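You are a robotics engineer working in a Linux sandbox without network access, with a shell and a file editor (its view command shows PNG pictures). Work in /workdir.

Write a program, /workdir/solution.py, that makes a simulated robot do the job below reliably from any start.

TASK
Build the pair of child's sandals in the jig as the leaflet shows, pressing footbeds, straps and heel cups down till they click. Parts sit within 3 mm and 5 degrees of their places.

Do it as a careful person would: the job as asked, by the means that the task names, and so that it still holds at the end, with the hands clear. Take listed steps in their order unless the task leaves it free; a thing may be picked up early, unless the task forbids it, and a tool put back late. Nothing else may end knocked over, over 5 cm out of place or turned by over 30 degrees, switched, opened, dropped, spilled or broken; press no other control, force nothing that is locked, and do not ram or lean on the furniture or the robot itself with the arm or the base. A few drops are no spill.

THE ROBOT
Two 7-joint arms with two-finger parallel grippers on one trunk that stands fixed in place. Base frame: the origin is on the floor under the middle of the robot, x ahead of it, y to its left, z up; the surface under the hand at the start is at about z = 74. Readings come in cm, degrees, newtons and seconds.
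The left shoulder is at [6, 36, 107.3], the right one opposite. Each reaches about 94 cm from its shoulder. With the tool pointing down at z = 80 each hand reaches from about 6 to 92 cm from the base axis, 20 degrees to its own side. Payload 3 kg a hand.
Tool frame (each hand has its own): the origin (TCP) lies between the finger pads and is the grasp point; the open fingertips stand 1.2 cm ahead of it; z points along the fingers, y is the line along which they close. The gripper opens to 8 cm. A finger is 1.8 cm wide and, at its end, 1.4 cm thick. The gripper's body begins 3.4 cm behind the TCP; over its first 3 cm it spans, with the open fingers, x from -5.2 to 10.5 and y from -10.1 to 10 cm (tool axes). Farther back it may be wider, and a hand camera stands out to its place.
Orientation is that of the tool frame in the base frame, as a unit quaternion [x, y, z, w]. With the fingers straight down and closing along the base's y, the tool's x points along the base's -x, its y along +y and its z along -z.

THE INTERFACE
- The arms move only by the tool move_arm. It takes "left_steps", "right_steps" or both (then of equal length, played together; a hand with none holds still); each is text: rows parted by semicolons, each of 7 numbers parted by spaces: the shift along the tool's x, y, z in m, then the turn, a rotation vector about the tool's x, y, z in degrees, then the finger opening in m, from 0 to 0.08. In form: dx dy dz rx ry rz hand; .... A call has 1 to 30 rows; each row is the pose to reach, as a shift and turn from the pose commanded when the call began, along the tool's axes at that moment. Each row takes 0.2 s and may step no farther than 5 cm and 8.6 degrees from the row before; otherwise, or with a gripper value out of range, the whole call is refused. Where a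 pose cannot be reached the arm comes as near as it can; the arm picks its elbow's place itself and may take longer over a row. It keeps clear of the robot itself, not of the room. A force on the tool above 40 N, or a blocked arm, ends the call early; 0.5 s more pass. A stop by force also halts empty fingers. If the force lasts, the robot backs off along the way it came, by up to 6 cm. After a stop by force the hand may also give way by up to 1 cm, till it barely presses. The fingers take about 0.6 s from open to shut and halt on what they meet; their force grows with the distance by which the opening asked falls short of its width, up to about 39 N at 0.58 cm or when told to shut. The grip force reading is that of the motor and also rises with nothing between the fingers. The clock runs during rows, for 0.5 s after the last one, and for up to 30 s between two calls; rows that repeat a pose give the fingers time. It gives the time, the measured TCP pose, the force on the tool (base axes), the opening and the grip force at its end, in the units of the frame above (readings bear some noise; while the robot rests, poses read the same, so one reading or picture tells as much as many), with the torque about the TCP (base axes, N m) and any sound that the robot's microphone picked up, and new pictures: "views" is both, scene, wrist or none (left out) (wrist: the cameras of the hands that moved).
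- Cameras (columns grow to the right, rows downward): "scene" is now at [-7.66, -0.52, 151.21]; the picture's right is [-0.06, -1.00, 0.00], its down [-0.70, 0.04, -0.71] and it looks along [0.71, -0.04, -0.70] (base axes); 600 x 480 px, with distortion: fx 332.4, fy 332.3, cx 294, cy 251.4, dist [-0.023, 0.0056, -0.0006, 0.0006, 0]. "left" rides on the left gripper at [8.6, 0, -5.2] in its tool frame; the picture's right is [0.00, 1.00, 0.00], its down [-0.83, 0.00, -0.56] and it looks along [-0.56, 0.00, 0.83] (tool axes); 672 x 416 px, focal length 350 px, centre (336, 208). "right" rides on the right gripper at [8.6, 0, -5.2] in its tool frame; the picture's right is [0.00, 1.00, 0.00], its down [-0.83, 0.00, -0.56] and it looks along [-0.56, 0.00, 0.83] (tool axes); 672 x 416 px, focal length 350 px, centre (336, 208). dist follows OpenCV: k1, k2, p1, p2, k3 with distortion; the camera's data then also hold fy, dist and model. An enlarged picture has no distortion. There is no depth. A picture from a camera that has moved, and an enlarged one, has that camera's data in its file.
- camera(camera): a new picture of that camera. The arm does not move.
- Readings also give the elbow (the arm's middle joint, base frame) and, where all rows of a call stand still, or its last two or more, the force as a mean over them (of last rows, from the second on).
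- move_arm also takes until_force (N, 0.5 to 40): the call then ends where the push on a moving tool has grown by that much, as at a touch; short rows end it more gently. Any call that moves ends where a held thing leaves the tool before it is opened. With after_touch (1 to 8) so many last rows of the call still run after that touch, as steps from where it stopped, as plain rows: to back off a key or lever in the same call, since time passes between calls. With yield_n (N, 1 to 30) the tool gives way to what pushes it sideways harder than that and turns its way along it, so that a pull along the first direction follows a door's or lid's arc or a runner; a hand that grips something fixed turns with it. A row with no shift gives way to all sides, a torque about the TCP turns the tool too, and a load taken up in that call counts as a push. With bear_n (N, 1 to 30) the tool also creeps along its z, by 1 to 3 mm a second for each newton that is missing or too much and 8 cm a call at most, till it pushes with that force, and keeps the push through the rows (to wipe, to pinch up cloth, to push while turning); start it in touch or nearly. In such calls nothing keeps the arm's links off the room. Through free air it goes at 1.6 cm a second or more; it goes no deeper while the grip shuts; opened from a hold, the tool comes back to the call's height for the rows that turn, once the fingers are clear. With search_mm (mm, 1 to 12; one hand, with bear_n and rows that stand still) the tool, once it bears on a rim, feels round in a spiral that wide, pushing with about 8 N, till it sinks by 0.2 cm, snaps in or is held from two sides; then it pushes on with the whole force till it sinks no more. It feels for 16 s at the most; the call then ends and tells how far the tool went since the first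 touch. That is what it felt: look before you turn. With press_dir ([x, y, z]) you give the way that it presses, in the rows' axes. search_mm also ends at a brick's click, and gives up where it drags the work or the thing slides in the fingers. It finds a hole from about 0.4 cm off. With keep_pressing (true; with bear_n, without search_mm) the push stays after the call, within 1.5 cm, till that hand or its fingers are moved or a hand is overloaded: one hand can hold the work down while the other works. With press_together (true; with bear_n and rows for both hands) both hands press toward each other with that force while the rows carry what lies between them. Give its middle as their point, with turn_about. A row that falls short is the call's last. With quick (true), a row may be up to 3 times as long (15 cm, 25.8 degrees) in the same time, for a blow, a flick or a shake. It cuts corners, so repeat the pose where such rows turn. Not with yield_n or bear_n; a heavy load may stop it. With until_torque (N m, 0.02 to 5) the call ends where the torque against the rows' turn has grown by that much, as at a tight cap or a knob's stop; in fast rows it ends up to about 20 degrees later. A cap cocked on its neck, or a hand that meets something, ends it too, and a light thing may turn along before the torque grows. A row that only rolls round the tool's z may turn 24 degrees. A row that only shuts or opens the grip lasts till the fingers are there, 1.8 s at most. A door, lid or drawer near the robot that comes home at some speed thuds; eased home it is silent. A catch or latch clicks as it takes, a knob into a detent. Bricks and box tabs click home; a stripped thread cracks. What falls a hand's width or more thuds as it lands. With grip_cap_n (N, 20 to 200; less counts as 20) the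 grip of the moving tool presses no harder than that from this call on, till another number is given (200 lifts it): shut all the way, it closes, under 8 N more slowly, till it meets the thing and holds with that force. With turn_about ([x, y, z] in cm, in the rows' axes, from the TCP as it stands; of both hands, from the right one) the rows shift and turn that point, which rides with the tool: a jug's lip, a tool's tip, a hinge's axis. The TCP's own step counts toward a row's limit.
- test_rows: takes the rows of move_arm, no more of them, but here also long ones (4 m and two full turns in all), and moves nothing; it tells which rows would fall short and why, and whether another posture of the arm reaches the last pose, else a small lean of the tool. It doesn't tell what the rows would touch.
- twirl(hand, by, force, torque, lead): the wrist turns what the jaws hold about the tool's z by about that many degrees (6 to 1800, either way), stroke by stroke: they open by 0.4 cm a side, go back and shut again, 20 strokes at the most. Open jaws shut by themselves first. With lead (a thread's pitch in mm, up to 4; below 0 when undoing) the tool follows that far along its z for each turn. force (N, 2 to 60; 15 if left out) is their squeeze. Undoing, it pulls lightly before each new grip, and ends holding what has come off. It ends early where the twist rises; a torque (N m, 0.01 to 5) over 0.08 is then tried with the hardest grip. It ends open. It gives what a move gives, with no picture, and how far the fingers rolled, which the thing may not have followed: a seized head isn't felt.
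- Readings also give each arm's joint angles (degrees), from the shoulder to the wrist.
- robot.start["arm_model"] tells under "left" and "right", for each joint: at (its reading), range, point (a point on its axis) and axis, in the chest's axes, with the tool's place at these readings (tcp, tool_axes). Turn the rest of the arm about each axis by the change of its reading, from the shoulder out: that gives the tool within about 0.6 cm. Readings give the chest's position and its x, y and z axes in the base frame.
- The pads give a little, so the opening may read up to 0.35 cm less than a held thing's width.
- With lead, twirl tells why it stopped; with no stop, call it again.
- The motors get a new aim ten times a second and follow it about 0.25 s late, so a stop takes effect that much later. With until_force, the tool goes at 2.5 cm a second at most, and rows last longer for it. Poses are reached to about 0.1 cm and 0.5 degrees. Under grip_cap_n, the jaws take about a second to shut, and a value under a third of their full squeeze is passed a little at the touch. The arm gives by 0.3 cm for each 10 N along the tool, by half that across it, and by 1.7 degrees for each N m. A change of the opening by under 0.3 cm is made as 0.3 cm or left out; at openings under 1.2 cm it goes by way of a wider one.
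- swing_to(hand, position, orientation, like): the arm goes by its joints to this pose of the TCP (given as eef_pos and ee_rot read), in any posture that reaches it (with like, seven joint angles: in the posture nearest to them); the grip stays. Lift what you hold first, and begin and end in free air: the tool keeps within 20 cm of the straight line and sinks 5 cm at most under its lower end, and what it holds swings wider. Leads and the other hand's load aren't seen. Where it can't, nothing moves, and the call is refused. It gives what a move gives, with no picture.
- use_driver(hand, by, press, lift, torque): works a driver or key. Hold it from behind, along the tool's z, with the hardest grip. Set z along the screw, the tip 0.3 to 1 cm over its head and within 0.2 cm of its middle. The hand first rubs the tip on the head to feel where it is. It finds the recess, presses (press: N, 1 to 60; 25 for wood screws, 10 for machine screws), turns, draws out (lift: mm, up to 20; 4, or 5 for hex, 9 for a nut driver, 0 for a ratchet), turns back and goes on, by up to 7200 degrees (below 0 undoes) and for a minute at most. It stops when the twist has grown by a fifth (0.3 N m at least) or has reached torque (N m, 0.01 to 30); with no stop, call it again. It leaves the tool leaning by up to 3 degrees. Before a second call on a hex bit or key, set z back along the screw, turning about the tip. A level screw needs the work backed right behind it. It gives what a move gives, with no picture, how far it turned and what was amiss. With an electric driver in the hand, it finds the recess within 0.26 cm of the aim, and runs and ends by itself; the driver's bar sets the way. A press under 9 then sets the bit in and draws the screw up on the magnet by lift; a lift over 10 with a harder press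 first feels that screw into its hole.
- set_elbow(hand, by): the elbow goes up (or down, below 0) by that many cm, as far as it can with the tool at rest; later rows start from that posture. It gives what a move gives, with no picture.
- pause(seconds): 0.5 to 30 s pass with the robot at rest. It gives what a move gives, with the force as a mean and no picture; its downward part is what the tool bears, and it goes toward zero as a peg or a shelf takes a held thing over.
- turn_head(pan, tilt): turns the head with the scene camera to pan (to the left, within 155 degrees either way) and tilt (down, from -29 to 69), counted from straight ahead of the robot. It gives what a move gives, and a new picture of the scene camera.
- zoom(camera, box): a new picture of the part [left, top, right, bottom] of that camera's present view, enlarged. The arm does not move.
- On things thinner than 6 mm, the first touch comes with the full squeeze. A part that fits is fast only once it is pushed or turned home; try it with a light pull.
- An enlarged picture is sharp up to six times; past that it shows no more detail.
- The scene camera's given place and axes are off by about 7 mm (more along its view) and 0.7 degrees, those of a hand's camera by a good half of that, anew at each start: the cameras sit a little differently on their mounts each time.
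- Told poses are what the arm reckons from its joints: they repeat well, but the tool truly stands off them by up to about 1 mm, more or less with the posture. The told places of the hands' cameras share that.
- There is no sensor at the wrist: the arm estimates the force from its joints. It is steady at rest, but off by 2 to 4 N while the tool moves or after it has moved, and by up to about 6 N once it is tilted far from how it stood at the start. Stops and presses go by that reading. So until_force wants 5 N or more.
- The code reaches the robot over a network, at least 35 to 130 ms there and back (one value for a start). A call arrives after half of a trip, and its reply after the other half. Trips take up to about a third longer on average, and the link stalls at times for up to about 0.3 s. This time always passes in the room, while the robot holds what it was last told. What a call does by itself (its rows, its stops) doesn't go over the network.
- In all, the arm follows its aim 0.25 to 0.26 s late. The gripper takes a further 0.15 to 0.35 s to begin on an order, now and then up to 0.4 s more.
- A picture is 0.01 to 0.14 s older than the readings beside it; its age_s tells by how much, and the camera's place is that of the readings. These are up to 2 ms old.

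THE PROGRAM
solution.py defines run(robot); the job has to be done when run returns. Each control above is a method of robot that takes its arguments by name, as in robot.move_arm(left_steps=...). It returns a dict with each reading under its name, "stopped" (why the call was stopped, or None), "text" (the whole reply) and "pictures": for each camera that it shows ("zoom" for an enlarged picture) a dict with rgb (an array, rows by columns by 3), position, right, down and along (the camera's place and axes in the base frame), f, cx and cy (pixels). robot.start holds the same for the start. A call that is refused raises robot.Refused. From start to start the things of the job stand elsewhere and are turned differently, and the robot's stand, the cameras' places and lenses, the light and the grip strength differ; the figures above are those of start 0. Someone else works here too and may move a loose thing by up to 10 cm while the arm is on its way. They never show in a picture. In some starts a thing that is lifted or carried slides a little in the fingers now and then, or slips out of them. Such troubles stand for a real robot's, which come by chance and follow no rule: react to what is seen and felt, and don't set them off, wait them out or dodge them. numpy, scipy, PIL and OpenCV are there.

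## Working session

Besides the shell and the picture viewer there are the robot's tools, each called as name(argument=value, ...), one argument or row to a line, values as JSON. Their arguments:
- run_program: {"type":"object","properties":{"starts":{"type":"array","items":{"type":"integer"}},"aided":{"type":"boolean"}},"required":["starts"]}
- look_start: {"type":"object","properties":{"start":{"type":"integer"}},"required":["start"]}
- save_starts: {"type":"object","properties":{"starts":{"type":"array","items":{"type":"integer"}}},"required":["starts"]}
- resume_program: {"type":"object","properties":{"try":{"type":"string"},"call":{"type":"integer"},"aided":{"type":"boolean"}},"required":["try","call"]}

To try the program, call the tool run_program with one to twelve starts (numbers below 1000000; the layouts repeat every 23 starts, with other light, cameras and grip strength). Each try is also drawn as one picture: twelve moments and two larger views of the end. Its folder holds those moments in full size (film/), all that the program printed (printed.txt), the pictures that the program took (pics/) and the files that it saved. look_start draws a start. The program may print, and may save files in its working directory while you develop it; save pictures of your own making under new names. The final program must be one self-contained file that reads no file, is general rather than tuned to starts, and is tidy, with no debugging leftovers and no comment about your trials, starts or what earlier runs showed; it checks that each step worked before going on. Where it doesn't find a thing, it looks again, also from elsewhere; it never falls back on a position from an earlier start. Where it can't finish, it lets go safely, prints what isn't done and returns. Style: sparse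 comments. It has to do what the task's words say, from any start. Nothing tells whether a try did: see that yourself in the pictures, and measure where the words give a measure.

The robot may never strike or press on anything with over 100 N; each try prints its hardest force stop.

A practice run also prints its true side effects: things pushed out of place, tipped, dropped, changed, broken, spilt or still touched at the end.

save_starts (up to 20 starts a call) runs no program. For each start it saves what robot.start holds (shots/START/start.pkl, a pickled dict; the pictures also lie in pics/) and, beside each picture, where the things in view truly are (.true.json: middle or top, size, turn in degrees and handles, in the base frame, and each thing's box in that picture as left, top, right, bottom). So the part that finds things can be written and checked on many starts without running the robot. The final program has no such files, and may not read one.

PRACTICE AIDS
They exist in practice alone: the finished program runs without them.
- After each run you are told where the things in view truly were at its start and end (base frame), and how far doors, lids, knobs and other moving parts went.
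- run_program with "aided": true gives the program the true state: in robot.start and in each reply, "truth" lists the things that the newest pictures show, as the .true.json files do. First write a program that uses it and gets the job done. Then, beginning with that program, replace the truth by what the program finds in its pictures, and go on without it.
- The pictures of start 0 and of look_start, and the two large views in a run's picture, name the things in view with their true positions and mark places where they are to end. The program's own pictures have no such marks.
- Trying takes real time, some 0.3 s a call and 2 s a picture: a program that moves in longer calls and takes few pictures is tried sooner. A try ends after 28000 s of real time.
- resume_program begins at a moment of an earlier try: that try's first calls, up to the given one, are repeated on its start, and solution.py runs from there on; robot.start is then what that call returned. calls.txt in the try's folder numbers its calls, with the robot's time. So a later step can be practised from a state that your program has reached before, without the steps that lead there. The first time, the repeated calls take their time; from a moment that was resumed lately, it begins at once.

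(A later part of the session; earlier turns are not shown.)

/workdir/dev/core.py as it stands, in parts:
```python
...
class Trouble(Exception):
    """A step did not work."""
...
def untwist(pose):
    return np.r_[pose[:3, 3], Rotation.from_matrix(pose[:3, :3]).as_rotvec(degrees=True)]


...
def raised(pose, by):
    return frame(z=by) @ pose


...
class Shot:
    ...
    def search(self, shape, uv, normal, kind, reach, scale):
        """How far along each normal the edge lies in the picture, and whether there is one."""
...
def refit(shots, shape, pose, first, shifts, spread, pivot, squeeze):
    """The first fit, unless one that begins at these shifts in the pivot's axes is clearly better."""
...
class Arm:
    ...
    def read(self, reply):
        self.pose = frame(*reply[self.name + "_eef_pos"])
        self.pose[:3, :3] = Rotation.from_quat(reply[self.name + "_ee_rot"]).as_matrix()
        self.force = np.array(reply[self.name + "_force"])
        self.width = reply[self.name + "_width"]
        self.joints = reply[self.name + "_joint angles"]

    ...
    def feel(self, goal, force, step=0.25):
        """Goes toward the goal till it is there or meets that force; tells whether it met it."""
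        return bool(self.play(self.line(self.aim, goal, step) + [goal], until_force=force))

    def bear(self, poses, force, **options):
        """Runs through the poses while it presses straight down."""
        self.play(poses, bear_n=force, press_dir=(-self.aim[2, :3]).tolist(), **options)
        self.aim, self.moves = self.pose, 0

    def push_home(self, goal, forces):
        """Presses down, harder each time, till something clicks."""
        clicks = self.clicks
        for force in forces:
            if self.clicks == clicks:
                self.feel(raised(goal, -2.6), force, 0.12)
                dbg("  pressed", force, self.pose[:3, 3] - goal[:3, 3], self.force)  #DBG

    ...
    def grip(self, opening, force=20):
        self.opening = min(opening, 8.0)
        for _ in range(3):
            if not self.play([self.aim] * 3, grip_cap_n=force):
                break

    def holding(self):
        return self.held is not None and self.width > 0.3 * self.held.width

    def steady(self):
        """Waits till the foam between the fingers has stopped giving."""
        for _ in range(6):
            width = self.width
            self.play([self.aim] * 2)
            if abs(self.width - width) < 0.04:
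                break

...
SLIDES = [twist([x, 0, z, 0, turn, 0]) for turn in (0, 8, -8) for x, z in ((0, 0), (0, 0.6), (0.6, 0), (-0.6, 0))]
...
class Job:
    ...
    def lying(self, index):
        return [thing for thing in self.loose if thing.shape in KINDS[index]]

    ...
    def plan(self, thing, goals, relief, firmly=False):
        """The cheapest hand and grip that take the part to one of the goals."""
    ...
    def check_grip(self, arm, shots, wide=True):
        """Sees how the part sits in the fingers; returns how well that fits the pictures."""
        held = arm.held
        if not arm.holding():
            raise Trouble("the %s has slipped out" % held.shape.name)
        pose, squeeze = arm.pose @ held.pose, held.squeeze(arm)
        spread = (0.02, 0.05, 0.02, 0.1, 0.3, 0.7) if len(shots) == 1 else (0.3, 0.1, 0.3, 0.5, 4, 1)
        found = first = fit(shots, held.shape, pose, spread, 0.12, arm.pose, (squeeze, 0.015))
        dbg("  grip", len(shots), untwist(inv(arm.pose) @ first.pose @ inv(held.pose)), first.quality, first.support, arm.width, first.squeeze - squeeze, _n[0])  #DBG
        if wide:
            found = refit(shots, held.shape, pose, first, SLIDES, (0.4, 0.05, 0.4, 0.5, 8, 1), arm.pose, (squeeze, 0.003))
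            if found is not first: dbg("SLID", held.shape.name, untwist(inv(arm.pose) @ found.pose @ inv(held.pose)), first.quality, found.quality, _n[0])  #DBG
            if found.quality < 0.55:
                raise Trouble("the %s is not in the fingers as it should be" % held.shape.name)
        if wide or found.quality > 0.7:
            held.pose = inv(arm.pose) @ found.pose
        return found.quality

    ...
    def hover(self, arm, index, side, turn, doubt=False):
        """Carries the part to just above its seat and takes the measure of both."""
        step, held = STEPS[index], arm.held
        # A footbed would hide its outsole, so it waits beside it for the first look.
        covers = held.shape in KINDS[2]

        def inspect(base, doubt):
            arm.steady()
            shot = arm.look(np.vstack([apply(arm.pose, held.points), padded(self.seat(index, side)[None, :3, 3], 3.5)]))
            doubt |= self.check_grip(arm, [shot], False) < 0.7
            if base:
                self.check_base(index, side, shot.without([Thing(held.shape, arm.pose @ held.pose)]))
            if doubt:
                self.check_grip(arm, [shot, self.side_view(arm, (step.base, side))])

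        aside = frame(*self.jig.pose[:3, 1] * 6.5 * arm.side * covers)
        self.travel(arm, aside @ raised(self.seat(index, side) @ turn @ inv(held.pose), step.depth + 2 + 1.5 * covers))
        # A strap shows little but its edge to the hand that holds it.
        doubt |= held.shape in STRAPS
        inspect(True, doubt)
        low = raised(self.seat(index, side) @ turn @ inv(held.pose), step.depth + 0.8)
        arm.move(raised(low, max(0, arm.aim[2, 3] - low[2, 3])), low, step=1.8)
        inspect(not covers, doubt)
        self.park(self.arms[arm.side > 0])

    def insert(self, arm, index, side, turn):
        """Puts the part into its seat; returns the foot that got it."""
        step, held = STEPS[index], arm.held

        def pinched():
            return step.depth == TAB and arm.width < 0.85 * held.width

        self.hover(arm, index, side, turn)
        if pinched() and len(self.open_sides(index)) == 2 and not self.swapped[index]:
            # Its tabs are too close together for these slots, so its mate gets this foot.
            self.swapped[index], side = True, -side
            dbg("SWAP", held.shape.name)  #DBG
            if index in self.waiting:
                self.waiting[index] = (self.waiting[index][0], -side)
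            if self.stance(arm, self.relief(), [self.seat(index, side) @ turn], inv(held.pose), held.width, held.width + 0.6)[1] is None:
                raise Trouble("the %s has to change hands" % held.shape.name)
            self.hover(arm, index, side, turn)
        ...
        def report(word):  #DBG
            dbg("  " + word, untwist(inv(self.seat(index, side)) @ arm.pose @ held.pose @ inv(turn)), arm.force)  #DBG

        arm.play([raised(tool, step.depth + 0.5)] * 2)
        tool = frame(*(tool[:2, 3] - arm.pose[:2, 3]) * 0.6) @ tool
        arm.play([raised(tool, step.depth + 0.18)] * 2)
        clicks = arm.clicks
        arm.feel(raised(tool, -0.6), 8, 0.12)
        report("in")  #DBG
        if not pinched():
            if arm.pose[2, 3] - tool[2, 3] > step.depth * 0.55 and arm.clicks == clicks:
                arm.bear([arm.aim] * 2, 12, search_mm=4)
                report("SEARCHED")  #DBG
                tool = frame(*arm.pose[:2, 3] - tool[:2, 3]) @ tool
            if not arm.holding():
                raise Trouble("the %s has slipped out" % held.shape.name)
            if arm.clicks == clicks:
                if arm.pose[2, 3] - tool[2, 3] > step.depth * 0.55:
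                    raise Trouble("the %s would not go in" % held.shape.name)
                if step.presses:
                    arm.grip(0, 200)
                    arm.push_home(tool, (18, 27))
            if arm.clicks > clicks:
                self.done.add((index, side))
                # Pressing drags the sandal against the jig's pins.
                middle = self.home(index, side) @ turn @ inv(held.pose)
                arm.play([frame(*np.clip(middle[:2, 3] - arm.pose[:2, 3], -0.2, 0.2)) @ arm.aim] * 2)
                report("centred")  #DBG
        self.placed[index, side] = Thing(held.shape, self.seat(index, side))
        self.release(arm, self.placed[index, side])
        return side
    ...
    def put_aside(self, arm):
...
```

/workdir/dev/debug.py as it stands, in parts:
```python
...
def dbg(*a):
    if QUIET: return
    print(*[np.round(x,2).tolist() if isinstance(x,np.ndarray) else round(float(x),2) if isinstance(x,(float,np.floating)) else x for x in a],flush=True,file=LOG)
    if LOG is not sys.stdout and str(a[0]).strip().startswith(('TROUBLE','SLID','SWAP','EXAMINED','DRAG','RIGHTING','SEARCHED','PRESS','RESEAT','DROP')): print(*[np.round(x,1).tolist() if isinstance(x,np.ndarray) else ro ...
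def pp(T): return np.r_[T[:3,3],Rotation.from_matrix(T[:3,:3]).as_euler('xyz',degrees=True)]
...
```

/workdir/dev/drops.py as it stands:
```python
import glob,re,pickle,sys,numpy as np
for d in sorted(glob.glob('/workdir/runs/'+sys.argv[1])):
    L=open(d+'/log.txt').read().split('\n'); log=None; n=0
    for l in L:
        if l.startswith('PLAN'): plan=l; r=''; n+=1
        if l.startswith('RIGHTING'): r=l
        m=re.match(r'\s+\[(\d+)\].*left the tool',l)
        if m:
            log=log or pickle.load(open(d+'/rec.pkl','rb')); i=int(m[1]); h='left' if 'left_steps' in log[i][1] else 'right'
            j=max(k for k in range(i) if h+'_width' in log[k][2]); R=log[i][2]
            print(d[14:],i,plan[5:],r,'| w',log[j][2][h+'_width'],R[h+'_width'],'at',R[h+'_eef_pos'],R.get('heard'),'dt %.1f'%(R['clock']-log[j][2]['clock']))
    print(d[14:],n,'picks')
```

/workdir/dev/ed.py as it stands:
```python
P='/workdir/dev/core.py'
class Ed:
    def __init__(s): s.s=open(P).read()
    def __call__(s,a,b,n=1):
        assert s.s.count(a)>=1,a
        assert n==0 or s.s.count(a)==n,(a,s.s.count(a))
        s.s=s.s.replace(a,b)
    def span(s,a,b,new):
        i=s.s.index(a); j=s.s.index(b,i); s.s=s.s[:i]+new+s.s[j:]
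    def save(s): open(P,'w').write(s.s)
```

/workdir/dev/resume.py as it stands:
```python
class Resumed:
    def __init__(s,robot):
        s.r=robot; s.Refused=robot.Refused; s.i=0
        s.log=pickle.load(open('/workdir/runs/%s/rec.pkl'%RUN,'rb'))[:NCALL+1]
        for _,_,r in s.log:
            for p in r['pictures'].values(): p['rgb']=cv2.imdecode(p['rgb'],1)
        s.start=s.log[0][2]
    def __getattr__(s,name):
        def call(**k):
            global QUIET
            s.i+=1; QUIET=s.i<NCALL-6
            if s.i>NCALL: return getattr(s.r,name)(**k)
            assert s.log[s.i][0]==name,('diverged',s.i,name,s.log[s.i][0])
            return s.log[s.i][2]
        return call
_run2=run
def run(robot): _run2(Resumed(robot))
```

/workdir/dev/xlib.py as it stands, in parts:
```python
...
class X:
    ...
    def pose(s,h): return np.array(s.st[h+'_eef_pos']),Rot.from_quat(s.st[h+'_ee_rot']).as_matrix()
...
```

```bash
cd /workdir
cat > /tmp/e5.py <<'E'
import sys; sys.path.insert(0,'/workdir/dev')
from ed import Ed
e=Ed()
e('''                with suppress(*self.troubles):
                    if arm.holding():
                        self.put_aside(arm)''','''                with suppress(*self.troubles):
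                    if arm.holding():
                        arm.steady()
                    if arm.holding():
                        self.put_aside(arm)''')
e('''                if tries[index] > 26:
                    raise
''','''                tries[index] += 3 * bool(not audits and not self.lying(index) and not any(arm.held for arm in self.arms))
                if tries[index] > 26:
                    raise
''')
e.save()
E
python3 /tmp/e5.py; sed -i "s/('TROUBLE','SLID','SWAP','EXAMINED','DRAG','RIGHTING','SEARCHED','PRESS','RESEAT','DROP')/('TROUBLE','DRAG','RESEAT','DROP')/; s/else str(x)\[:70\]/else str(x).replace('hand was stopped: stopped in','')[:70]/" dev/debug.py; python3 dev/build.py; cp dev/core.py dev/core_v5.py
```

```text
(no output)
```

run_program(
  starts=[17,18,19,20,21,22],
)

```text
start 17: the program ran to its end; ended at 626 s after 381 calls; force stops 0; side effects: none; picture: runs/023_start17/film.png
truly, at the start (base frame, cm): white left-foot outsole middle [65.8, 25.6, 74.8], turned -82.0 degrees; blue heel pad middle [62.1, 33.7, 74.8], turned -109.0 degrees; white right-foot outsole middle [66.8, 12.4, 74.8], turned -80.0 degrees; blue heel pad middle [78.0, 38.5, 74.8], turned -120.0 degrees; yellow left-foot footbed middle [63.8, -20.4, 74.6], turned -86.0 degrees; pink toe strap middle [83.5, 23.3, 75.9], turned -112.0 degrees; teal instep strap middle [77.8, -26.6, 76.4], turned -65.0 degrees; purple heel cup middle [71.7, -42.8, 75.7], turned -106.0 degrees; yellow right-foot footbed middle [63.9, -30.2, 74.6], turned -89.0 degrees; pink toe strap middle [87.2, 8.6, 75.9], turned -71.0 degrees; teal instep strap middle [79.5, -16.6, 76.4], turned -128.0 degrees; purple heel cup middle [76.6, -33.8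, 75.7], turned -91.0 degrees; door lever middle [37.3, 64.3, 102.1], turned to -0.0 degrees (shut 0.0, open 40.0)
truly, at the end (base frame, cm): white left-foot outsole middle [75.6, 2.2, 75.6], turned -89.0 degrees; blue heel pad middle [70.6, -8.3, 76.2], turned -93.0 degrees; white right-foot outsole middle [75.8, -8.2, 75.6], turned -88.0 degrees; blue heel pad middle [70.4, 2.1, 76.2], turned -154.0 degrees; yellow left-foot footbed middle [75.6, 2.2, 76.4], turned -89.0 degrees; pink toe strap middle [79.2, 2.3, 78.1], turned -89.0 degrees; teal instep strap middle [75.0, 2.2, 78.6], turned -89.0 degrees; purple heel cup middle [69.5, 2.0, 77.9], turned -89.0 degrees; yellow right-foot footbed middle [75.8, -8.2, 76.4], turned -88.0 degrees; pink toe strap middle [79.4, -8.1, 78.1], turned -88.0 degrees; teal instep strap middle [75.2, -8.2, 78.6], turned -88.0 degrees; purple heel cup middle [69.7, -8.4, 77.9], turned -88.0 degrees; door lever middle [37.3, 64.3, 102.1], turned to -0.0 degrees (shut 0.0, open 40.0)
truly, parts that move: door lever turns from 0 (shut) to 40 (open) degrees: -0 at the start, -0 to -0 on the way, -0 at the end
cpu 20 calls 381

start 18: the program ran to its end; ended at 637 s after 373 calls; force stops 1, the hardest at 49 N; side effects: none; picture: runs/023_start18/film.png
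truly, at the start (base frame, cm): white left-foot outsole middle [72.7, 15.3, 74.8], turned -100.0 degrees; blue heel pad middle [59.7, 12.0, 74.8], turned -127.0 degrees; white right-foot outsole middle [71.9, 3.0, 74.8], turned -115.0 degrees; blue heel pad middle [75.3, 25.4, 74.8], turned -66.0 degrees; yellow left-foot footbed middle [62.5, -28.7, 74.6], turned -111.0 degrees; pink toe strap middle [85.3, 15.2, 75.9], turned -89.0 degrees; teal instep strap middle [77.5, -28.9, 76.4], turned -134.0 degrees; purple heel cup middle [62.1, -51.5, 75.7], turned -104.0 degrees; yellow right-foot footbed middle [62.7, -41.1, 74.6], turned -82.0 degrees; pink toe strap middle [84.1, 1.8, 75.9], turned -89.0 degrees; teal instep strap middle [79.9, -41.2, 76.4], turned -97.0 degrees; purple heel cup middle [76.9, -54.5, 75.7], turned -70.0 degrees; door lever middle [45.5, 57.6, 102.1], turned to -0.0 degrees (shut 0.0, open 40.0)
truly, at the end (base frame, cm): white left-foot outsole middle [74.5, -9.3, 75.6], turned -97.0 degrees; blue heel pad middle [68.1, -19.1, 76.2], turned -160.0 degrees; white right-foot outsole middle [73.3, -19.7, 75.6], turned -96.0 degrees; blue heel pad middle [69.3, -8.6, 76.2], turned -75.0 degrees; yellow left-foot footbed middle [74.5, -9.3, 76.4], turned -98.0 degrees; pink toe strap middle [78.0, -9.8, 78.1], turned -98.0 degrees; teal instep strap middle [73.9, -9.3, 78.6], turned 82.0 degrees; purple heel cup middle [68.4, -8.5, 77.9], turned -98.0 degrees; yellow right-foot footbed middle [73.3, -19.7, 76.4], turned -96.0 degrees; pink toe strap middle [76.9, -20.0, 78.1], turned -96.0 degrees; teal instep strap middle [72.7, -19.6, 78.6], turned -96.0 degrees; purple heel cup middle [67.2, -19.0, 77.9], turned -96.0 degrees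; door lever middle [45.5, 57.6, 102.1], turned to -0.0 degrees (shut 0.0, open 40.0)
truly, parts that move: door lever turns from 0 (shut) to 40 (open) degrees: -0 at the start, -0 to -0 on the way, -0 at the end
cpu 20 calls 373

start 19: the program ran to its end; ended at 658 s after 391 calls; force stops 0; side effects: none; picture: runs/023_start19/film.png
truly, at the start (base frame, cm): white left-foot outsole middle [66.3, 14.9, 74.8], turned -104.0 degrees; blue heel pad middle [62.5, 25.6, 74.8], turned -90.0 degrees; white right-foot outsole middle [73.8, 2.9, 74.8], turned -94.0 degrees; blue heel pad middle [78.9, 12.1, 74.8], turned -87.0 degrees; yellow left-foot footbed middle [68.9, -29.2, 74.6], turned -75.0 degrees; pink toe strap middle [81.1, 19.6, 75.9], turned -60.0 degrees; teal instep strap middle [81.7, -34.1, 76.4], turned -91.0 degrees; purple heel cup middle [64.3, -50.2, 75.7], turned -101.0 degrees; yellow right-foot footbed middle [69.6, -40.9, 74.6], turned -103.0 degrees; pink toe strap middle [85.0, 5.3, 75.9], turned -97.0 degrees; teal instep strap middle [81.8, -41.5, 76.4], turned -83.0 degrees; purple heel cup middle [87.3, -38.9, 75.7], turned -114.0 degrees; door lever middle [44.6, 57.7, 102.1], turned to -0.0 degrees (shut 0.0, open 40.0)
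truly, at the end (base frame, cm): white left-foot outsole middle [76.3, -7.9, 75.6], turned -94.0 degrees; blue heel pad middle [70.5, -17.9, 76.2], turned -68.0 degrees; white right-foot outsole middle [75.7, -18.3, 75.6], turned -95.0 degrees; blue heel pad middle [71.1, -7.5, 76.2], turned -59.0 degrees; yellow left-foot footbed middle [76.3, -7.9, 76.4], turned -95.0 degrees; pink toe strap middle [79.9, -8.2, 78.1], turned -95.0 degrees; teal instep strap middle [75.7, -7.9, 78.6], turned -94.0 degrees; purple heel cup middle [70.2, -7.4, 77.9], turned -95.0 degrees; yellow right-foot footbed middle [75.7, -18.3, 76.4], turned -95.0 degrees; pink toe strap middle [79.3, -18.6, 78.1], turned 85.0 degrees; teal instep strap middle [75.1, -18.2, 78.6], turned -95.0 degrees; purple heel cup middle [69.6, -17.8, 77.9], turned -94.0 degrees; door lever middle [44.6, 57.7, 102.1], turned to -0.0 degrees (shut 0.0, open 40.0)
truly, parts that move: door lever turns from 0 (shut) to 40 (open) degrees: -0 at the start, -0 to -0 on the way, -0 at the end
cpu 22 calls 391

start 20: the program ran to its end; ended at 682 s after 402 calls; force stops 0; side effects: none; picture: runs/023_start20/film.png
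truly, at the start (base frame, cm): white left-foot outsole middle [70.4, 26.3, 74.8], turned -80.0 degrees; blue heel pad middle [62.7, 37.0, 74.8], turned -105.0 degrees; white right-foot outsole middle [64.1, 12.8, 74.8], turned -102.0 degrees; blue heel pad middle [78.5, 34.6, 74.8], turned -97.0 degrees; yellow left-foot footbed middle [66.8, -19.0, 74.6], turned -82.0 degrees; pink toe strap middle [82.6, 27.2, 75.9], turned -81.0 degrees; teal instep strap middle [78.3, -17.0, 76.4], turned -79.0 degrees; purple heel cup middle [68.3, -40.9, 75.7], turned -64.0 degrees; yellow right-foot footbed middle [66.7, -31.1, 74.6], turned -96.0 degrees; pink toe strap middle [82.8, 18.1, 75.9], turned -100.0 degrees; teal instep strap middle [84.0, -22.0, 76.4], turned -116.0 degrees; purple heel cup middle [77.7, -44.9, 75.7], turned -123.0 degrees; door lever middle [35.9, 64.4, 102.1], turned to -0.0 degrees (shut 0.0, open 40.0)
truly, at the end (base frame, cm): white left-foot outsole middle [74.1, 2.3, 75.6], turned -88.0 degrees; blue heel pad middle [68.9, 2.1, 76.2], turned -133.0 degrees; white right-foot outsole middle [74.3, -8.2, 75.6], turned -89.0 degrees; blue heel pad middle [69.1, -8.3, 76.2], turned -119.0 degrees; yellow left-foot footbed middle [74.1, 2.3, 76.4], turned -88.0 degrees; pink toe strap middle [77.7, 2.4, 78.1], turned -88.0 degrees; teal instep strap middle [73.5, 2.3, 78.6], turned -88.0 degrees; purple heel cup middle [68.0, 2.1, 77.9], turned -88.0 degrees; yellow right-foot footbed middle [74.3, -8.2, 76.4], turned -89.0 degrees; pink toe strap middle [77.9, -8.0, 78.1], turned -89.0 degrees; teal instep strap middle [73.7, -8.1, 78.6], turned -89.0 degrees; purple heel cup middle [68.2, -8.2, 77.9], turned -89.0 degrees; door lever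 middle [35.9, 64.4, 102.1], turned to -0.0 degrees (shut 0.0, open 40.0)
truly, parts that move: door lever turns from 0 (shut) to 40 (open) degrees: -0 at the start, -0 to -0 on the way, -0 at the end
TROUBLE the right outsole does not lie as it seemed to 69
cpu 24 calls 402

start 21: the program ran to its end; ended at 735 s after 414 calls; force stops 0; side effects: none; picture: runs/023_start21/film.png
truly, at the start (base frame, cm): white left-foot outsole middle [68.9, 26.8, 74.8], turned -85.0 degrees; blue heel pad middle [60.8, 35.3, 74.8], turned -111.0 degrees; white right-foot outsole middle [66.9, 15.5, 74.8], turned -102.0 degrees; blue heel pad middle [67.7, 35.6, 74.8], turned -85.0 degrees; yellow left-foot footbed middle [67.1, -17.2, 74.6], turned -90.0 degrees; pink toe strap middle [81.9, 23.6, 75.9], turned -110.0 degrees; teal instep strap middle [83.7, -15.6, 76.4], turned -57.0 degrees; purple heel cup middle [59.6, -40.0, 75.7], turned -58.0 degrees; yellow right-foot footbed middle [71.4, -30.1, 74.6], turned -89.0 degrees; pink toe strap middle [82.1, 12.4, 75.9], turned -75.0 degrees; teal instep strap middle [86.7, -30.4, 76.4], turned -108.0 degrees; purple heel cup middle [79.6, -41.6, 75.7], turned -69.0 degrees; door lever middle [33.0, 63.5, 102.1], turned to -0.0 degrees (shut 0.0, open 40.0)
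truly, at the end (base frame, cm): white left-foot outsole middle [73.9, 3.1, 75.6], turned -86.0 degrees; blue heel pad middle [69.4, -7.6, 76.2], turned -138.0 degrees; white right-foot outsole middle [74.5, -7.2, 75.6], turned -86.0 degrees; blue heel pad middle [68.7, 2.7, 76.2], turned -120.0 degrees; yellow left-foot footbed middle [73.9, 3.1, 76.4], turned -86.0 degrees; pink toe strap middle [77.5, 3.3, 78.1], turned -86.0 degrees; teal instep strap middle [73.3, 3.0, 78.6], turned -86.0 degrees; purple heel cup middle [67.8, 2.6, 77.9], turned -86.0 degrees; yellow right-foot footbed middle [74.5, -7.2, 76.4], turned -86.0 degrees; pink toe strap middle [78.1, -6.9, 78.1], turned -86.0 degrees; teal instep strap middle [73.9, -7.2, 78.6], turned -86.0 degrees; purple heel cup middle [68.4, -7.6, 77.9], turned -86.0 degrees; door lever middle [33.0, 63.5, 102.1], turned to -0.0 degrees (shut 0.0, open 40.0)
truly, parts that move: door lever turns from 0 (shut) to 40 (open) degrees: -0 at the start, -0 to -0 on the way, -0 at the end
TROUBLE the left  row 20 (left hand): the held thing left the tool; the comman 96
cpu 27 calls 414

start 22: the program ran to its end; ended at 615 s after 379 calls; force stops 0; side effects: none; picture: runs/023_start22/film.png
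truly, at the start (base frame, cm): white left-foot outsole middle [66.1, 32.2, 74.8], turned -77.0 degrees; blue heel pad middle [64.1, 42.8, 74.8], turned -64.0 degrees; white right-foot outsole middle [67.1, 17.9, 74.8], turned -63.0 degrees; blue heel pad middle [78.9, 40.3, 74.8], turned -58.0 degrees; yellow left-foot footbed middle [70.8, -16.3, 74.6], turned -65.0 degrees; pink toe strap middle [88.4, 32.8, 75.9], turned -74.0 degrees; teal instep strap middle [84.0, -16.4, 76.4], turned -76.0 degrees; purple heel cup middle [70.1, -35.8, 75.7], turned -60.0 degrees; yellow right-foot footbed middle [65.7, -27.8, 74.6], turned -83.0 degrees; pink toe strap middle [84.1, 20.7, 75.9], turned -50.0 degrees; teal instep strap middle [90.5, -24.1, 76.4], turned -117.0 degrees; purple heel cup middle [78.3, -27.7, 75.7], turned -99.0 degrees; door lever middle [31.0, 67.1, 102.1], turned to -0.0 degrees (shut 0.0, open 40.0); sandal leaflet middle [102.0, 6.7, 87.3], turned -79.0 degrees
truly, at the end (base frame, cm): white left-foot outsole middle [74.6, 8.8, 75.6], turned -84.0 degrees; blue heel pad middle [70.6, -2.1, 76.2], turned -94.0 degrees; white right-foot outsole middle [75.8, -1.6, 75.6], turned -84.0 degrees; blue heel pad middle [69.4, 8.2, 76.2], turned -95.0 degrees; yellow left-foot footbed middle [74.6, 8.8, 76.4], turned -84.0 degrees; pink toe strap middle [78.2, 9.1, 78.1], turned -84.0 degrees; teal instep strap middle [74.0, 8.7, 78.6], turned -85.0 degrees; purple heel cup middle [68.5, 8.1, 77.9], turned -84.0 degrees; yellow right-foot footbed middle [75.8, -1.6, 76.4], turned -84.0 degrees; pink toe strap middle [79.4, -1.3, 78.1], turned -84.0 degrees; teal instep strap middle [75.2, -1.7, 78.6], turned -84.0 degrees; purple heel cup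 middle [69.7, -2.2, 77.9], turned -84.0 degrees; door lever middle [31.0, 67.1, 102.1], turned to -0.0 degrees (shut 0.0, open 40.0)
truly, parts that move: door lever turns from 0 (shut) to 40 (open) degrees: -0 at the start, -0 to -0 on the way, -0 at the end
cpu 22 calls 379
```

```bash
cd /workdir; grep -n -m1 -B12 -A6 "49 N" runs/023_start18/log.txt | cut -c1-200; grep -h -E "AUDIT|SEARCHED|PRESS|SWAP|SLID" runs/023_*/log.txt | cut -c1-120; python3 -c "
import cv2
a=cv2.imread('runs/023_start18/film.png'); print(a.shape)"
```

```text
26-  in [0.04, -0.03, -0.11, -0.0, -0.15, -0.06] [0.0, -0.5, 1.8]
27-  base jig [0.05, -0.01, -0.01, 0.04, 0.06, 0.07] 0.93
28-sits left outsole 1 [-0.1, -0.02, 0.0, -0.07, 0.12, -1.15] 0.99
29-PLAN right outsole -1 0.81 True right [-1.5, 1.42, 0.0, -0.0] 7.23 61
30-pick right outsole right [71.92, 3.08, 74.07, -0.01, 0.02, -25.39] 1.0
31-  gripped [0.06, -0.01, 0.07, -0.11, -0.19, 0.4] 1.0 4.24 -0.01
32-  grip 1 [0.0, 0.0, 0.01, 0.05, 0.43, 0.33] 0.95 16.6 4.23 -0.0 75
33-  base jig [-0.03, -0.02, 0.04, 0.06, 0.03, -0.29] 0.95
34-  grip 1 [-0.04, -0.03, -0.0, 0.06, 0.05, 0.08] 1.0 17.5 4.23 -0.0 78
35-  base jig [-0.18, -0.01, 0.01, 0.01, 0.01, 0.24] 1.0
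36-     [81] stopped in row 9 (right hand): force
37-  in [0.07, 0.09, 0.44, 0.33, -0.03, -0.22] [-0.4, -0.1, 0.7]
38:     [82] the right tool went since the first touch: [0.27, -0.73, -0.34] | stops so far: 1, the hardest at 49 N | stopped in row 2 (right hand): the force on the tool passed its limit at 49 N (the
39-  SEARCHED [0.48, -0.63, 0.11, 0.52, -1.17, -1.37] [-0.5, 1.4, 0.1]
40-     [83] stops so far: 1, the hardest at 49 N
41-     [84] stops so far: 1, the hardest at 49 N
42-  base jig [0.26, -0.01, 0.06, 0.12, 0.03, 0.03] 0.97
43-sits right outsole -1 [0.09, -0.04, 0.09, 0.16, -0.09, 0.29] 0.99
44-PLAN heel pad 1 0.34 True left [-0.03, 1.89, 5.0, 180.0] 3.4 85
SWAP instep strap
  SEARCHED [0.02, -0.05, 0.21, 1.05, -0.68, 0.32] [-0.8, -0.7, 4.0]
AUDIT [] []
  SEARCHED [0.48, -0.63, 0.11, 0.52, -1.17, -1.37] [-0.5, 1.4, 0.1]
  SEARCHED [0.04, 0.01, 0.26, 0.08, -0.3, -0.25] [-1.8, 1.8, 0.9]
AUDIT [] []
AUDIT [] []
AUDIT [] [(0, -1), (1, 1)]
  SEARCHED [-0.22, 0.03, 0.18, 0.53, -0.97, 0.84] [-0.4, 0.4, 1.7]
  SEARCHED [-0.02, -0.03, 0.18, 1.04, 0.13, -0.11] [-1.1, 0.6, 2.8]
AUDIT [] []
AUDIT [] [(1, 1), (1, -1)]
PRESS left footbed [-0.07, 0.05, -0.21, 0.27, 0.19, 0.05]
AUDIT [] []
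  SEARCHED [-0.25, -0.16, 0.19, 0.07, -0.57, -0.7] [2.9, -0.8, 1.7]
AUDIT [] []
(1000, 1280, 3)
```

View /workdir/runs/023_start18/film.png

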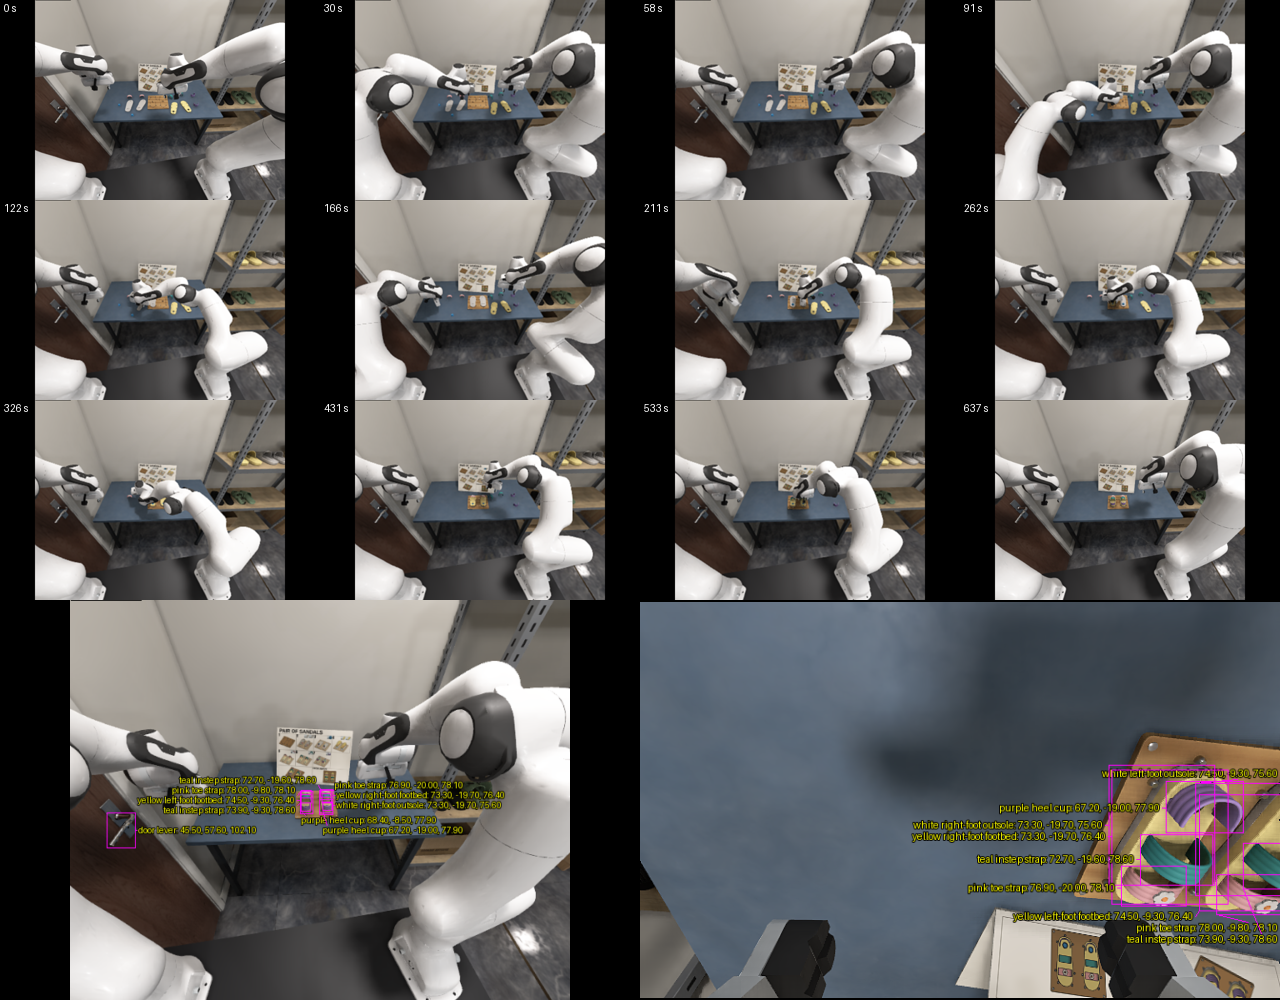

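```bash
cd /workdir && cat > dev/searches.py <<'E'
import glob,re,sys
for d in sorted(sum([glob.glob('/workdir/runs/'+a) for a in sys.argv[1:]],[])):
    L=open(d+'/log.txt').read().split('\n')
    for i,l in enumerate(L):
        if l.startswith('PLAN'): plan=l
        if l.startswith('  grip'): g=l
        if l.startswith('  base'): b=l
        if l.startswith('  in '): inn=l
        if 'SEARCHED' in l:
            print(d[14:],plan[5:],'\n   ',g.strip(),'|',b.split('bed')[-1],'\n   ',inn.split(']')[0],'->',l.split(']')[0][10:],re.search(r'touch: (\[.*?\])',L[i-1])[1] if 'touch:' in L[i-1] else L[i-1][:60])
E
python3 dev/searches.py '020_*' '023_*'
```

```text
020_start14 toe strap -1 0.8 True right [0.0, 2.3, 0.0, 180.0] 6.62 306 
    grip 2 [0.03, -0.01, -0.02, -0.29, -0.15, 0.12] 0.89 21.85 5.2 0.01 330 |  [-0.02, -0.02, -0.07, 0.0, -0.05, 0.0] 1.0 
      in [0.08, 0.02, 0.55, 0.02, 0.08, -0.01 ->  [-0.11, 0.04, 0.1, -0.09, -0.61, -0.01 [-0.26, -0.01, 0.03]
020_start14 heel cup -1 1.61 True right [-0.35, 2.84, 10.0, 180.0] 5.88 496 
    grip 1 [0.01, -0.0, 0.02, 0.01, -0.2, -0.2] 0.98 14.85 4.44 0.02 514 |  [0.02, -0.01, -0.02, 0.01, 0.01, 0.0] 0.95 
      in [0.03, -0.03, 0.67, -0.12, 0.07, 0.17 ->  [-0.01, 0.02, 0.13, -0.01, -0.4, 0.17 [-0.07, 0.02, -0.51]
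020_start15 heel pad -1 4.55 True left [0.1, 2.06, 20.0, 0.0] 3.4 106 
    grip 1 [-0.05, -0.01, 0.0, 0.02, 0.77, -0.21] 0.92 3.93 1.83 -0.01 121 |   base right outsole [0.05, -0.03, 0.03, 0.01, -0.03, 0.02] 0.84 
      in [0.04, -0.02, 0.34, -0.02, 0.18, 0.1 ->  [-0.17, -0.12, -0.23, 0.06, 0.02, 1.43 [-0.25, -0.06, -0.09]
020_start15 instep strap -1 1.06 True right [0.03, 2.32, 5.0, -0.0] 6.13 266 
    grip 2 [0.03, 0.0, -0.01, 0.09, -0.35, -0.08] 0.97 19.71 4.72 0.01 287 |  [0.0, -0.02, -0.03, -0.0, -0.04, 0.0] 1.0 
      in [0.04, 0.03, 0.64, -0.25, 0.06, 0.13 ->  [-0.0, -0.11, 0.19, 0.74, -0.48, -1.1 [-0.11, -0.17, 0.04]
020_start15 heel cup 1 0.74 True right [-0.3, 2.7, 0.0, 180.0] 5.88 330 
    grip 1 [0.0, -0.01, -0.02, 0.01, 0.14, 0.01] 0.99 14.16 4.49 -0.0 346 |  [0.0, -0.01, 0.0, 0.0, 0.04, -0.02] 0.88 
      in [0.05, 0.03, 0.67, -0.16, 0.19, -0.33 ->  [0.02, -0.07, 0.19, 1.15, -0.79, 0.13 [-0.11, -0.16, 0.03]
020_start16 toe strap -1 0.79 True right [0.0, 2.3, 0.0, 180.0] 6.62 260 
    grip 2 [-0.01, -0.0, 0.01, -0.06, -0.05, -0.07] 0.9 21.62 5.18 0.03 282 |  [0.02, -0.01, 0.03, 0.01, -0.08, -0.0] 1.0 
      in [0.04, 0.06, 0.66, 0.45, 0.03, -0.09 ->  [-0.11, -0.05, 0.2, 0.59, -0.65, 0.6 [-0.17, -0.11, 0.03]
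020_start8 heel cup -1 0.89 True right [-0.3, 2.7, 0.0, 180.0] 5.88 465 
    grip 1 [-0.01, 0.02, 0.01, -0.12, -0.2, 0.1] 0.76 10.5 3.26 -0.0 482 |  [-0.01, 0.01, 0.03, -0.0, 0.05, 0.05] 0.86 
      in [-0.01, 0.01, 1.06, 0.19, 0.26, -0.16 ->  [-0.11, -0.02, 0.96, -0.05, -0.64, 0.31 [-0.15, -0.01, -0.09]
023_start17 heel cup -1 0.73 True right [-0.3, 2.7, 0.0, 180.0] 5.88 347 
    grip 1 [0.0, -0.01, -0.02, 0.05, 0.04, 0.11] 1.0 12.82 4.49 0.01 362 |  [-0.01, -0.01, 0.01, -0.0, 0.04, -0.01] 0.9 
      in [0.04, 0.01, 0.67, -0.09, -0.32, -0.02 ->  [0.02, -0.05, 0.21, 1.05, -0.68, 0.32 [-0.05, -0.13, 0.03]
023_start18 right outsole -1 0.81 True right [-1.5, 1.42, 0.0, -0.0] 7.23 61 
    grip 1 [-0.04, -0.03, -0.0, 0.06, 0.05, 0.08] 1.0 17.5 4.23 -0.0 78 |   base jig [-0.18, -0.01, 0.01, 0.01, 0.01, 0.24] 1.0 
      in [0.07, 0.09, 0.44, 0.33, -0.03, -0.22 ->  [0.48, -0.63, 0.11, 0.52, -1.17, -1.37 [0.27, -0.73, -0.34]
023_start18 heel cup 1 0.75 True right [-0.3, 2.7, 0.0, 180.0] 5.88 314 
    grip 1 [0.01, 0.01, -0.02, -0.0, 0.09, -0.04] 0.99 12.16 4.49 0.02 329 |  [-0.01, 0.0, 0.05, 0.01, 0.06, -0.05] 0.86 
      in [0.06, 0.01, 0.8, 0.07, -0.08, 0.21 ->  [0.04, 0.01, 0.26, 0.08, -0.3, -0.25 [-0.05, -0.01, -0.51]
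023_start20 right footbed -1 0.75 True right [-1.5, 1.45, 0.0, 180.0] 7.23 179 
    grip 2 [-0.19, 0.05, -0.11, -0.39, -0.09, -0.42] 0.72 63.0 5.89 0.02 197 |   base right outsole [-0.01, -0.02, 0.03, 0.03, 0.03, -0.06] 0.98 
      in [0.1, 0.05, 0.88, 0.09, -0.27, 0.03 ->  [-0.22, 0.03, 0.18, 0.53, -0.97, 0.84 [-0.31, -0.06, -0.71]
023_start20 instep strap 1 9.05 True right [0.08, 2.44, 15.0, 0.0] 6.13 275 
    grip 2 [0.0, -0.01, -0.01, -0.21, -0.29, 0.01] 0.96 30.56 4.65 0.01 297 |  [0.0, 0.0, -0.01, 0.01, -0.04, -0.01] 1.0 
      in [0.05, 0.04, 0.72, 0.2, -0.08, 0.14 ->  [-0.02, -0.03, 0.18, 1.04, 0.13, -0.11 [-0.03, -0.06, 0.02]
023_start22 instep strap 1 4.04 True right [0.08, 2.44, 15.0, 0.0] 6.13 287 
    grip 2 [-0.02, -0.01, 0.0, -0.09, 0.36, 0.43] 0.95 21.07 4.69 0.01 309 |  [-0.01, -0.03, 0.01, -0.01, -0.01, -0.03] 1.0 
      in [0.04, 0.05, 0.63, -0.21, 0.14, 0.07 ->  [-0.25, -0.16, 0.19, 0.07, -0.57, -0.7 [-0.29, -0.22, 0.03]
```

```bash
cd /workdir && cat dev/replay.py; grep -A12 "PLAN right footbed" runs/023_start20/log.txt | cut -c1-130;  grep -A22 "PLAN left footbed" runs/023_start21/log.txt | cut -c1-130; cat > /tmp/e6.py <<'E'
import sys; sys.path.insert(0,'/workdir/dev')
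from ed import Ed
e=Ed()
e('''        if wide:
            found = refit(shots, held.shape, pose, first, SLIDES''','''        if held.shape.flat and len(shots) == 1:
            found = refit(shots, held.shape, pose, first, [np.eye(4)], (0.2, 0.05, 0.05, 0.2, 1, 1), arm.pose, (squeeze, 0.015))
            if found is not first: dbg("  shifted", untwist(inv(arm.pose) @ found.pose @ inv(held.pose)), found.quality)  #DBG
        if wide:
            found = refit(shots, held.shape, pose, first, SLIDES''')
e("        inspect(not covers, doubt)\n","        inspect(not held.shape.flat, doubt)\n")
e.span('''        if not pinched():
            if arm.pose[2, 3] - tool''','''                report("SEARCHED")''','''        if step.base is not None and not pinched():
            if stuck():
                arm.feel(raised(tool, -0.8), 13, 0.12)
                report("again")  #DBG
            if stuck():
                arm.bear([arm.aim] * 2, 12, search_mm=4)
''')
e('''            if arm.clicks == clicks:
                if arm.pose[2, 3] - tool[2, 3] > step.depth * 0.55:
                    raise Trouble("the %s would not go in" % held.shape.name)
                if step.presses:
                    arm.grip(0, 200)
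                    arm.push_home(tool, (18, 27))
''','''            if stuck():
                raise Trouble("the %s would not go in" % held.shape.name)
            if step.presses and arm.clicks == clicks:
                arm.grip(0, 200)
                arm.push_home(tool, (18, 27))
''')
e('''        self.hover(arm, index, side, turn)
        if pinched() and len''','''        def stuck():
            return arm.clicks == clicks and arm.pose[2, 3] - tool[2, 3] > 0.55 * step.depth

        self.hover(arm, index, side, turn)
        if pinched() and len''')
e.save()
E
python3 /tmp/e6.py; python3 dev/build.py; OVER=0 python3 dev/replay.py 023_start20 2>&1 | grep -B2 -A1 -E "shifted|diverg" | cut -c1-150
```

```text
"""replay.py RUN : runs the current core.py against a recorded run (as long as the calls match)"""
import sys,os,pickle,cv2
os.environ['REPLAY']='1'
def module():
    g={'__name__':'sol'}; exec(compile(open('/workdir/dev/core.py').read()+'\n'+open('/workdir/dev/debug.py').read(),'/workdir/dev/core.py','exec'),g); return g
def record(run):
    log=pickle.load(open(f'/workdir/runs/{run}/rec.pkl','rb'))
    for _,_,r in log:
        for p in r['pictures'].values(): p['rgb']=cv2.imdecode(p['rgb'],1)
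    return log
class End(BaseException): pass
class Fake:
    class Refused(Exception): pass
    def __init__(s,log,stop=10**9): s.log=log; s.i=0; s.start=log[0][2]; s.stop=stop
    def __getattr__(s,name):
        def call(**k):
            s.i+=1
            if s.i>=min(len(s.log),s.stop) or s.log[s.i][0]!=name: raise End('diverged/ended at %d: %s'%(s.i,name))
            return s.log[s.i][2]
        return call
if __name__=='__main__':
    g=module(); f=Fake(record(sys.argv[1]),int(sys.argv[2]) if len(sys.argv)>2 else 10**9)
    os.system('rm -rf /tmp/rp; mkdir -p /tmp/rp'); os.chdir('/tmp/rp')
    try: g['run'](f)
    except End as e: print(e)
PLAN right footbed -1 0.75 True right [-1.5, 1.45, 0.0, 180.0] 7.23 179
pick right footbed right [66.69, -31.04, 73.98, -0.0, 0.08, -5.59] 0.96
  gripped [-0.01, -0.04, 0.02, -0.22, 0.19, 0.01] 0.96 5.05 -0.02
  grip 1 [0.03, -0.01, -0.0, 0.05, 0.07, 0.03] 0.95 40.1 5.05 -0.0 191
  base right outsole [-0.01, -0.02, 0.03, 0.03, 0.03, -0.06] 0.98
  grip 1 [-0.02, 0.02, -0.03, -0.01, -0.03, -0.01] 0.25 11.3 5.89 0.02 194
  sidelong [np.float64(0.5234375), np.float64(0.3715625), np.float64(0.04)] 34
  side [0.02, 0.05, -0.03, -0.01, 0.06, 0.08] 0.79
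  grip 2 [-0.19, 0.05, -0.11, -0.39, -0.09, -0.42] 0.72 63.0 5.89 0.02 197
     [201] stopped in row 10 (right hand): force
  in [0.1, 0.05, 0.88, 0.09, -0.27, 0.03] [1.0, 0.4, 3.0]
     [202] the right tool went since the first touch: [-0.31, -0.06, -0.71] | stopped in row 2 (right hand): it sank and bears aga
  SEARCHED [-0.22, 0.03, 0.18, 0.53, -0.97, 0.84] [-0.4, 0.4, 1.7]
PLAN left footbed 1 3.8 True right [-4.5, 1.45, 0.0, 180.0] 6.87 168
pick left footbed right [67.09, -17.2, 74.0, 0.03, 0.02, -0.02] 0.99
  gripped [0.02, 0.03, 0.02, -0.12, 0.11, 0.34] 0.98 4.82 -0.02
  grip 1 [-0.01, 0.01, -0.03, -0.03, 0.05, 0.05] 0.98 23.37 4.78 0.01 181
  base left outsole [0.04, 0.05, 0.04, 0.03, -0.01, 0.03] 0.97
  grip 1 [0.02, -0.0, 0.02, 0.02, 0.09, 0.01] 0.98 25.96 5.5 -0.0 185
     [188] stopped in row 14 (right hand): force
  in [0.02, 0.04, 0.15, -0.0, -0.2, -0.13] [-0.3, 0.5, 0.2]
     [190] stopped in row 11 (right hand): force
  pressed 18 [0.08, 0.06, 0.12] [-0.3, 1.7, 1.3]
     [191] stopped in row 14 (right hand): force
  pressed 27 [0.13, 0.05, 0.09] [-1.2, -0.1, 1.7]
sits left footbed 1 [0.13, 0.05, 0.14, -0.03, -0.06, -0.01] 0.94
     [198] stopped in row 11 (right hand): force
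PRESS left footbed [-0.07, 0.05, -0.21, 0.27, 0.19, 0.05]
     [199] heard: snap | stopped in row 13 (right hand): force
  pressed 20 [0.0, -0.01, 0.07] [0.3, 0.1, 1.7]
PLAN right footbed -1 0.72 True right [-1.5, 1.45, 0.0, 180.0] 7.23 200
pick right footbed right [71.38, -30.09, 74.02, 0.0, 0.0, 0.61] 0.97
  gripped [0.02, 0.0, -0.06, 0.36, 0.13, 0.4] 0.98 5.18 -0.02
  grip 1 [0.01, -0.01, 0.01, 0.0, -0.01, 0.03] 0.97 38.9 5.18 -0.0 212
  base right outsole [0.05, 0.03, 0.01, 0.01, 0.02, 0.02] 0.99
  grip 1 [-0.04, 0.0, -0.08, -0.09, 1.56, -0.14] 0.95 39.9 5.9 0.0 215
  base right outsole [-0.01, -0.02, 0.03, 0.03, 0.03, -0.06] 0.98
  grip 1 [-0.02, 0.02, -0.03, -0.01, -0.03, -0.01] 0.25 11.3 5.89 0.02 194
  shifted [-0.08, 0.02, -0.12, 0.08, 1.88, 0.05] 0.94
cpu 11 calls 196
diverged/ended at 197: move_arm
```

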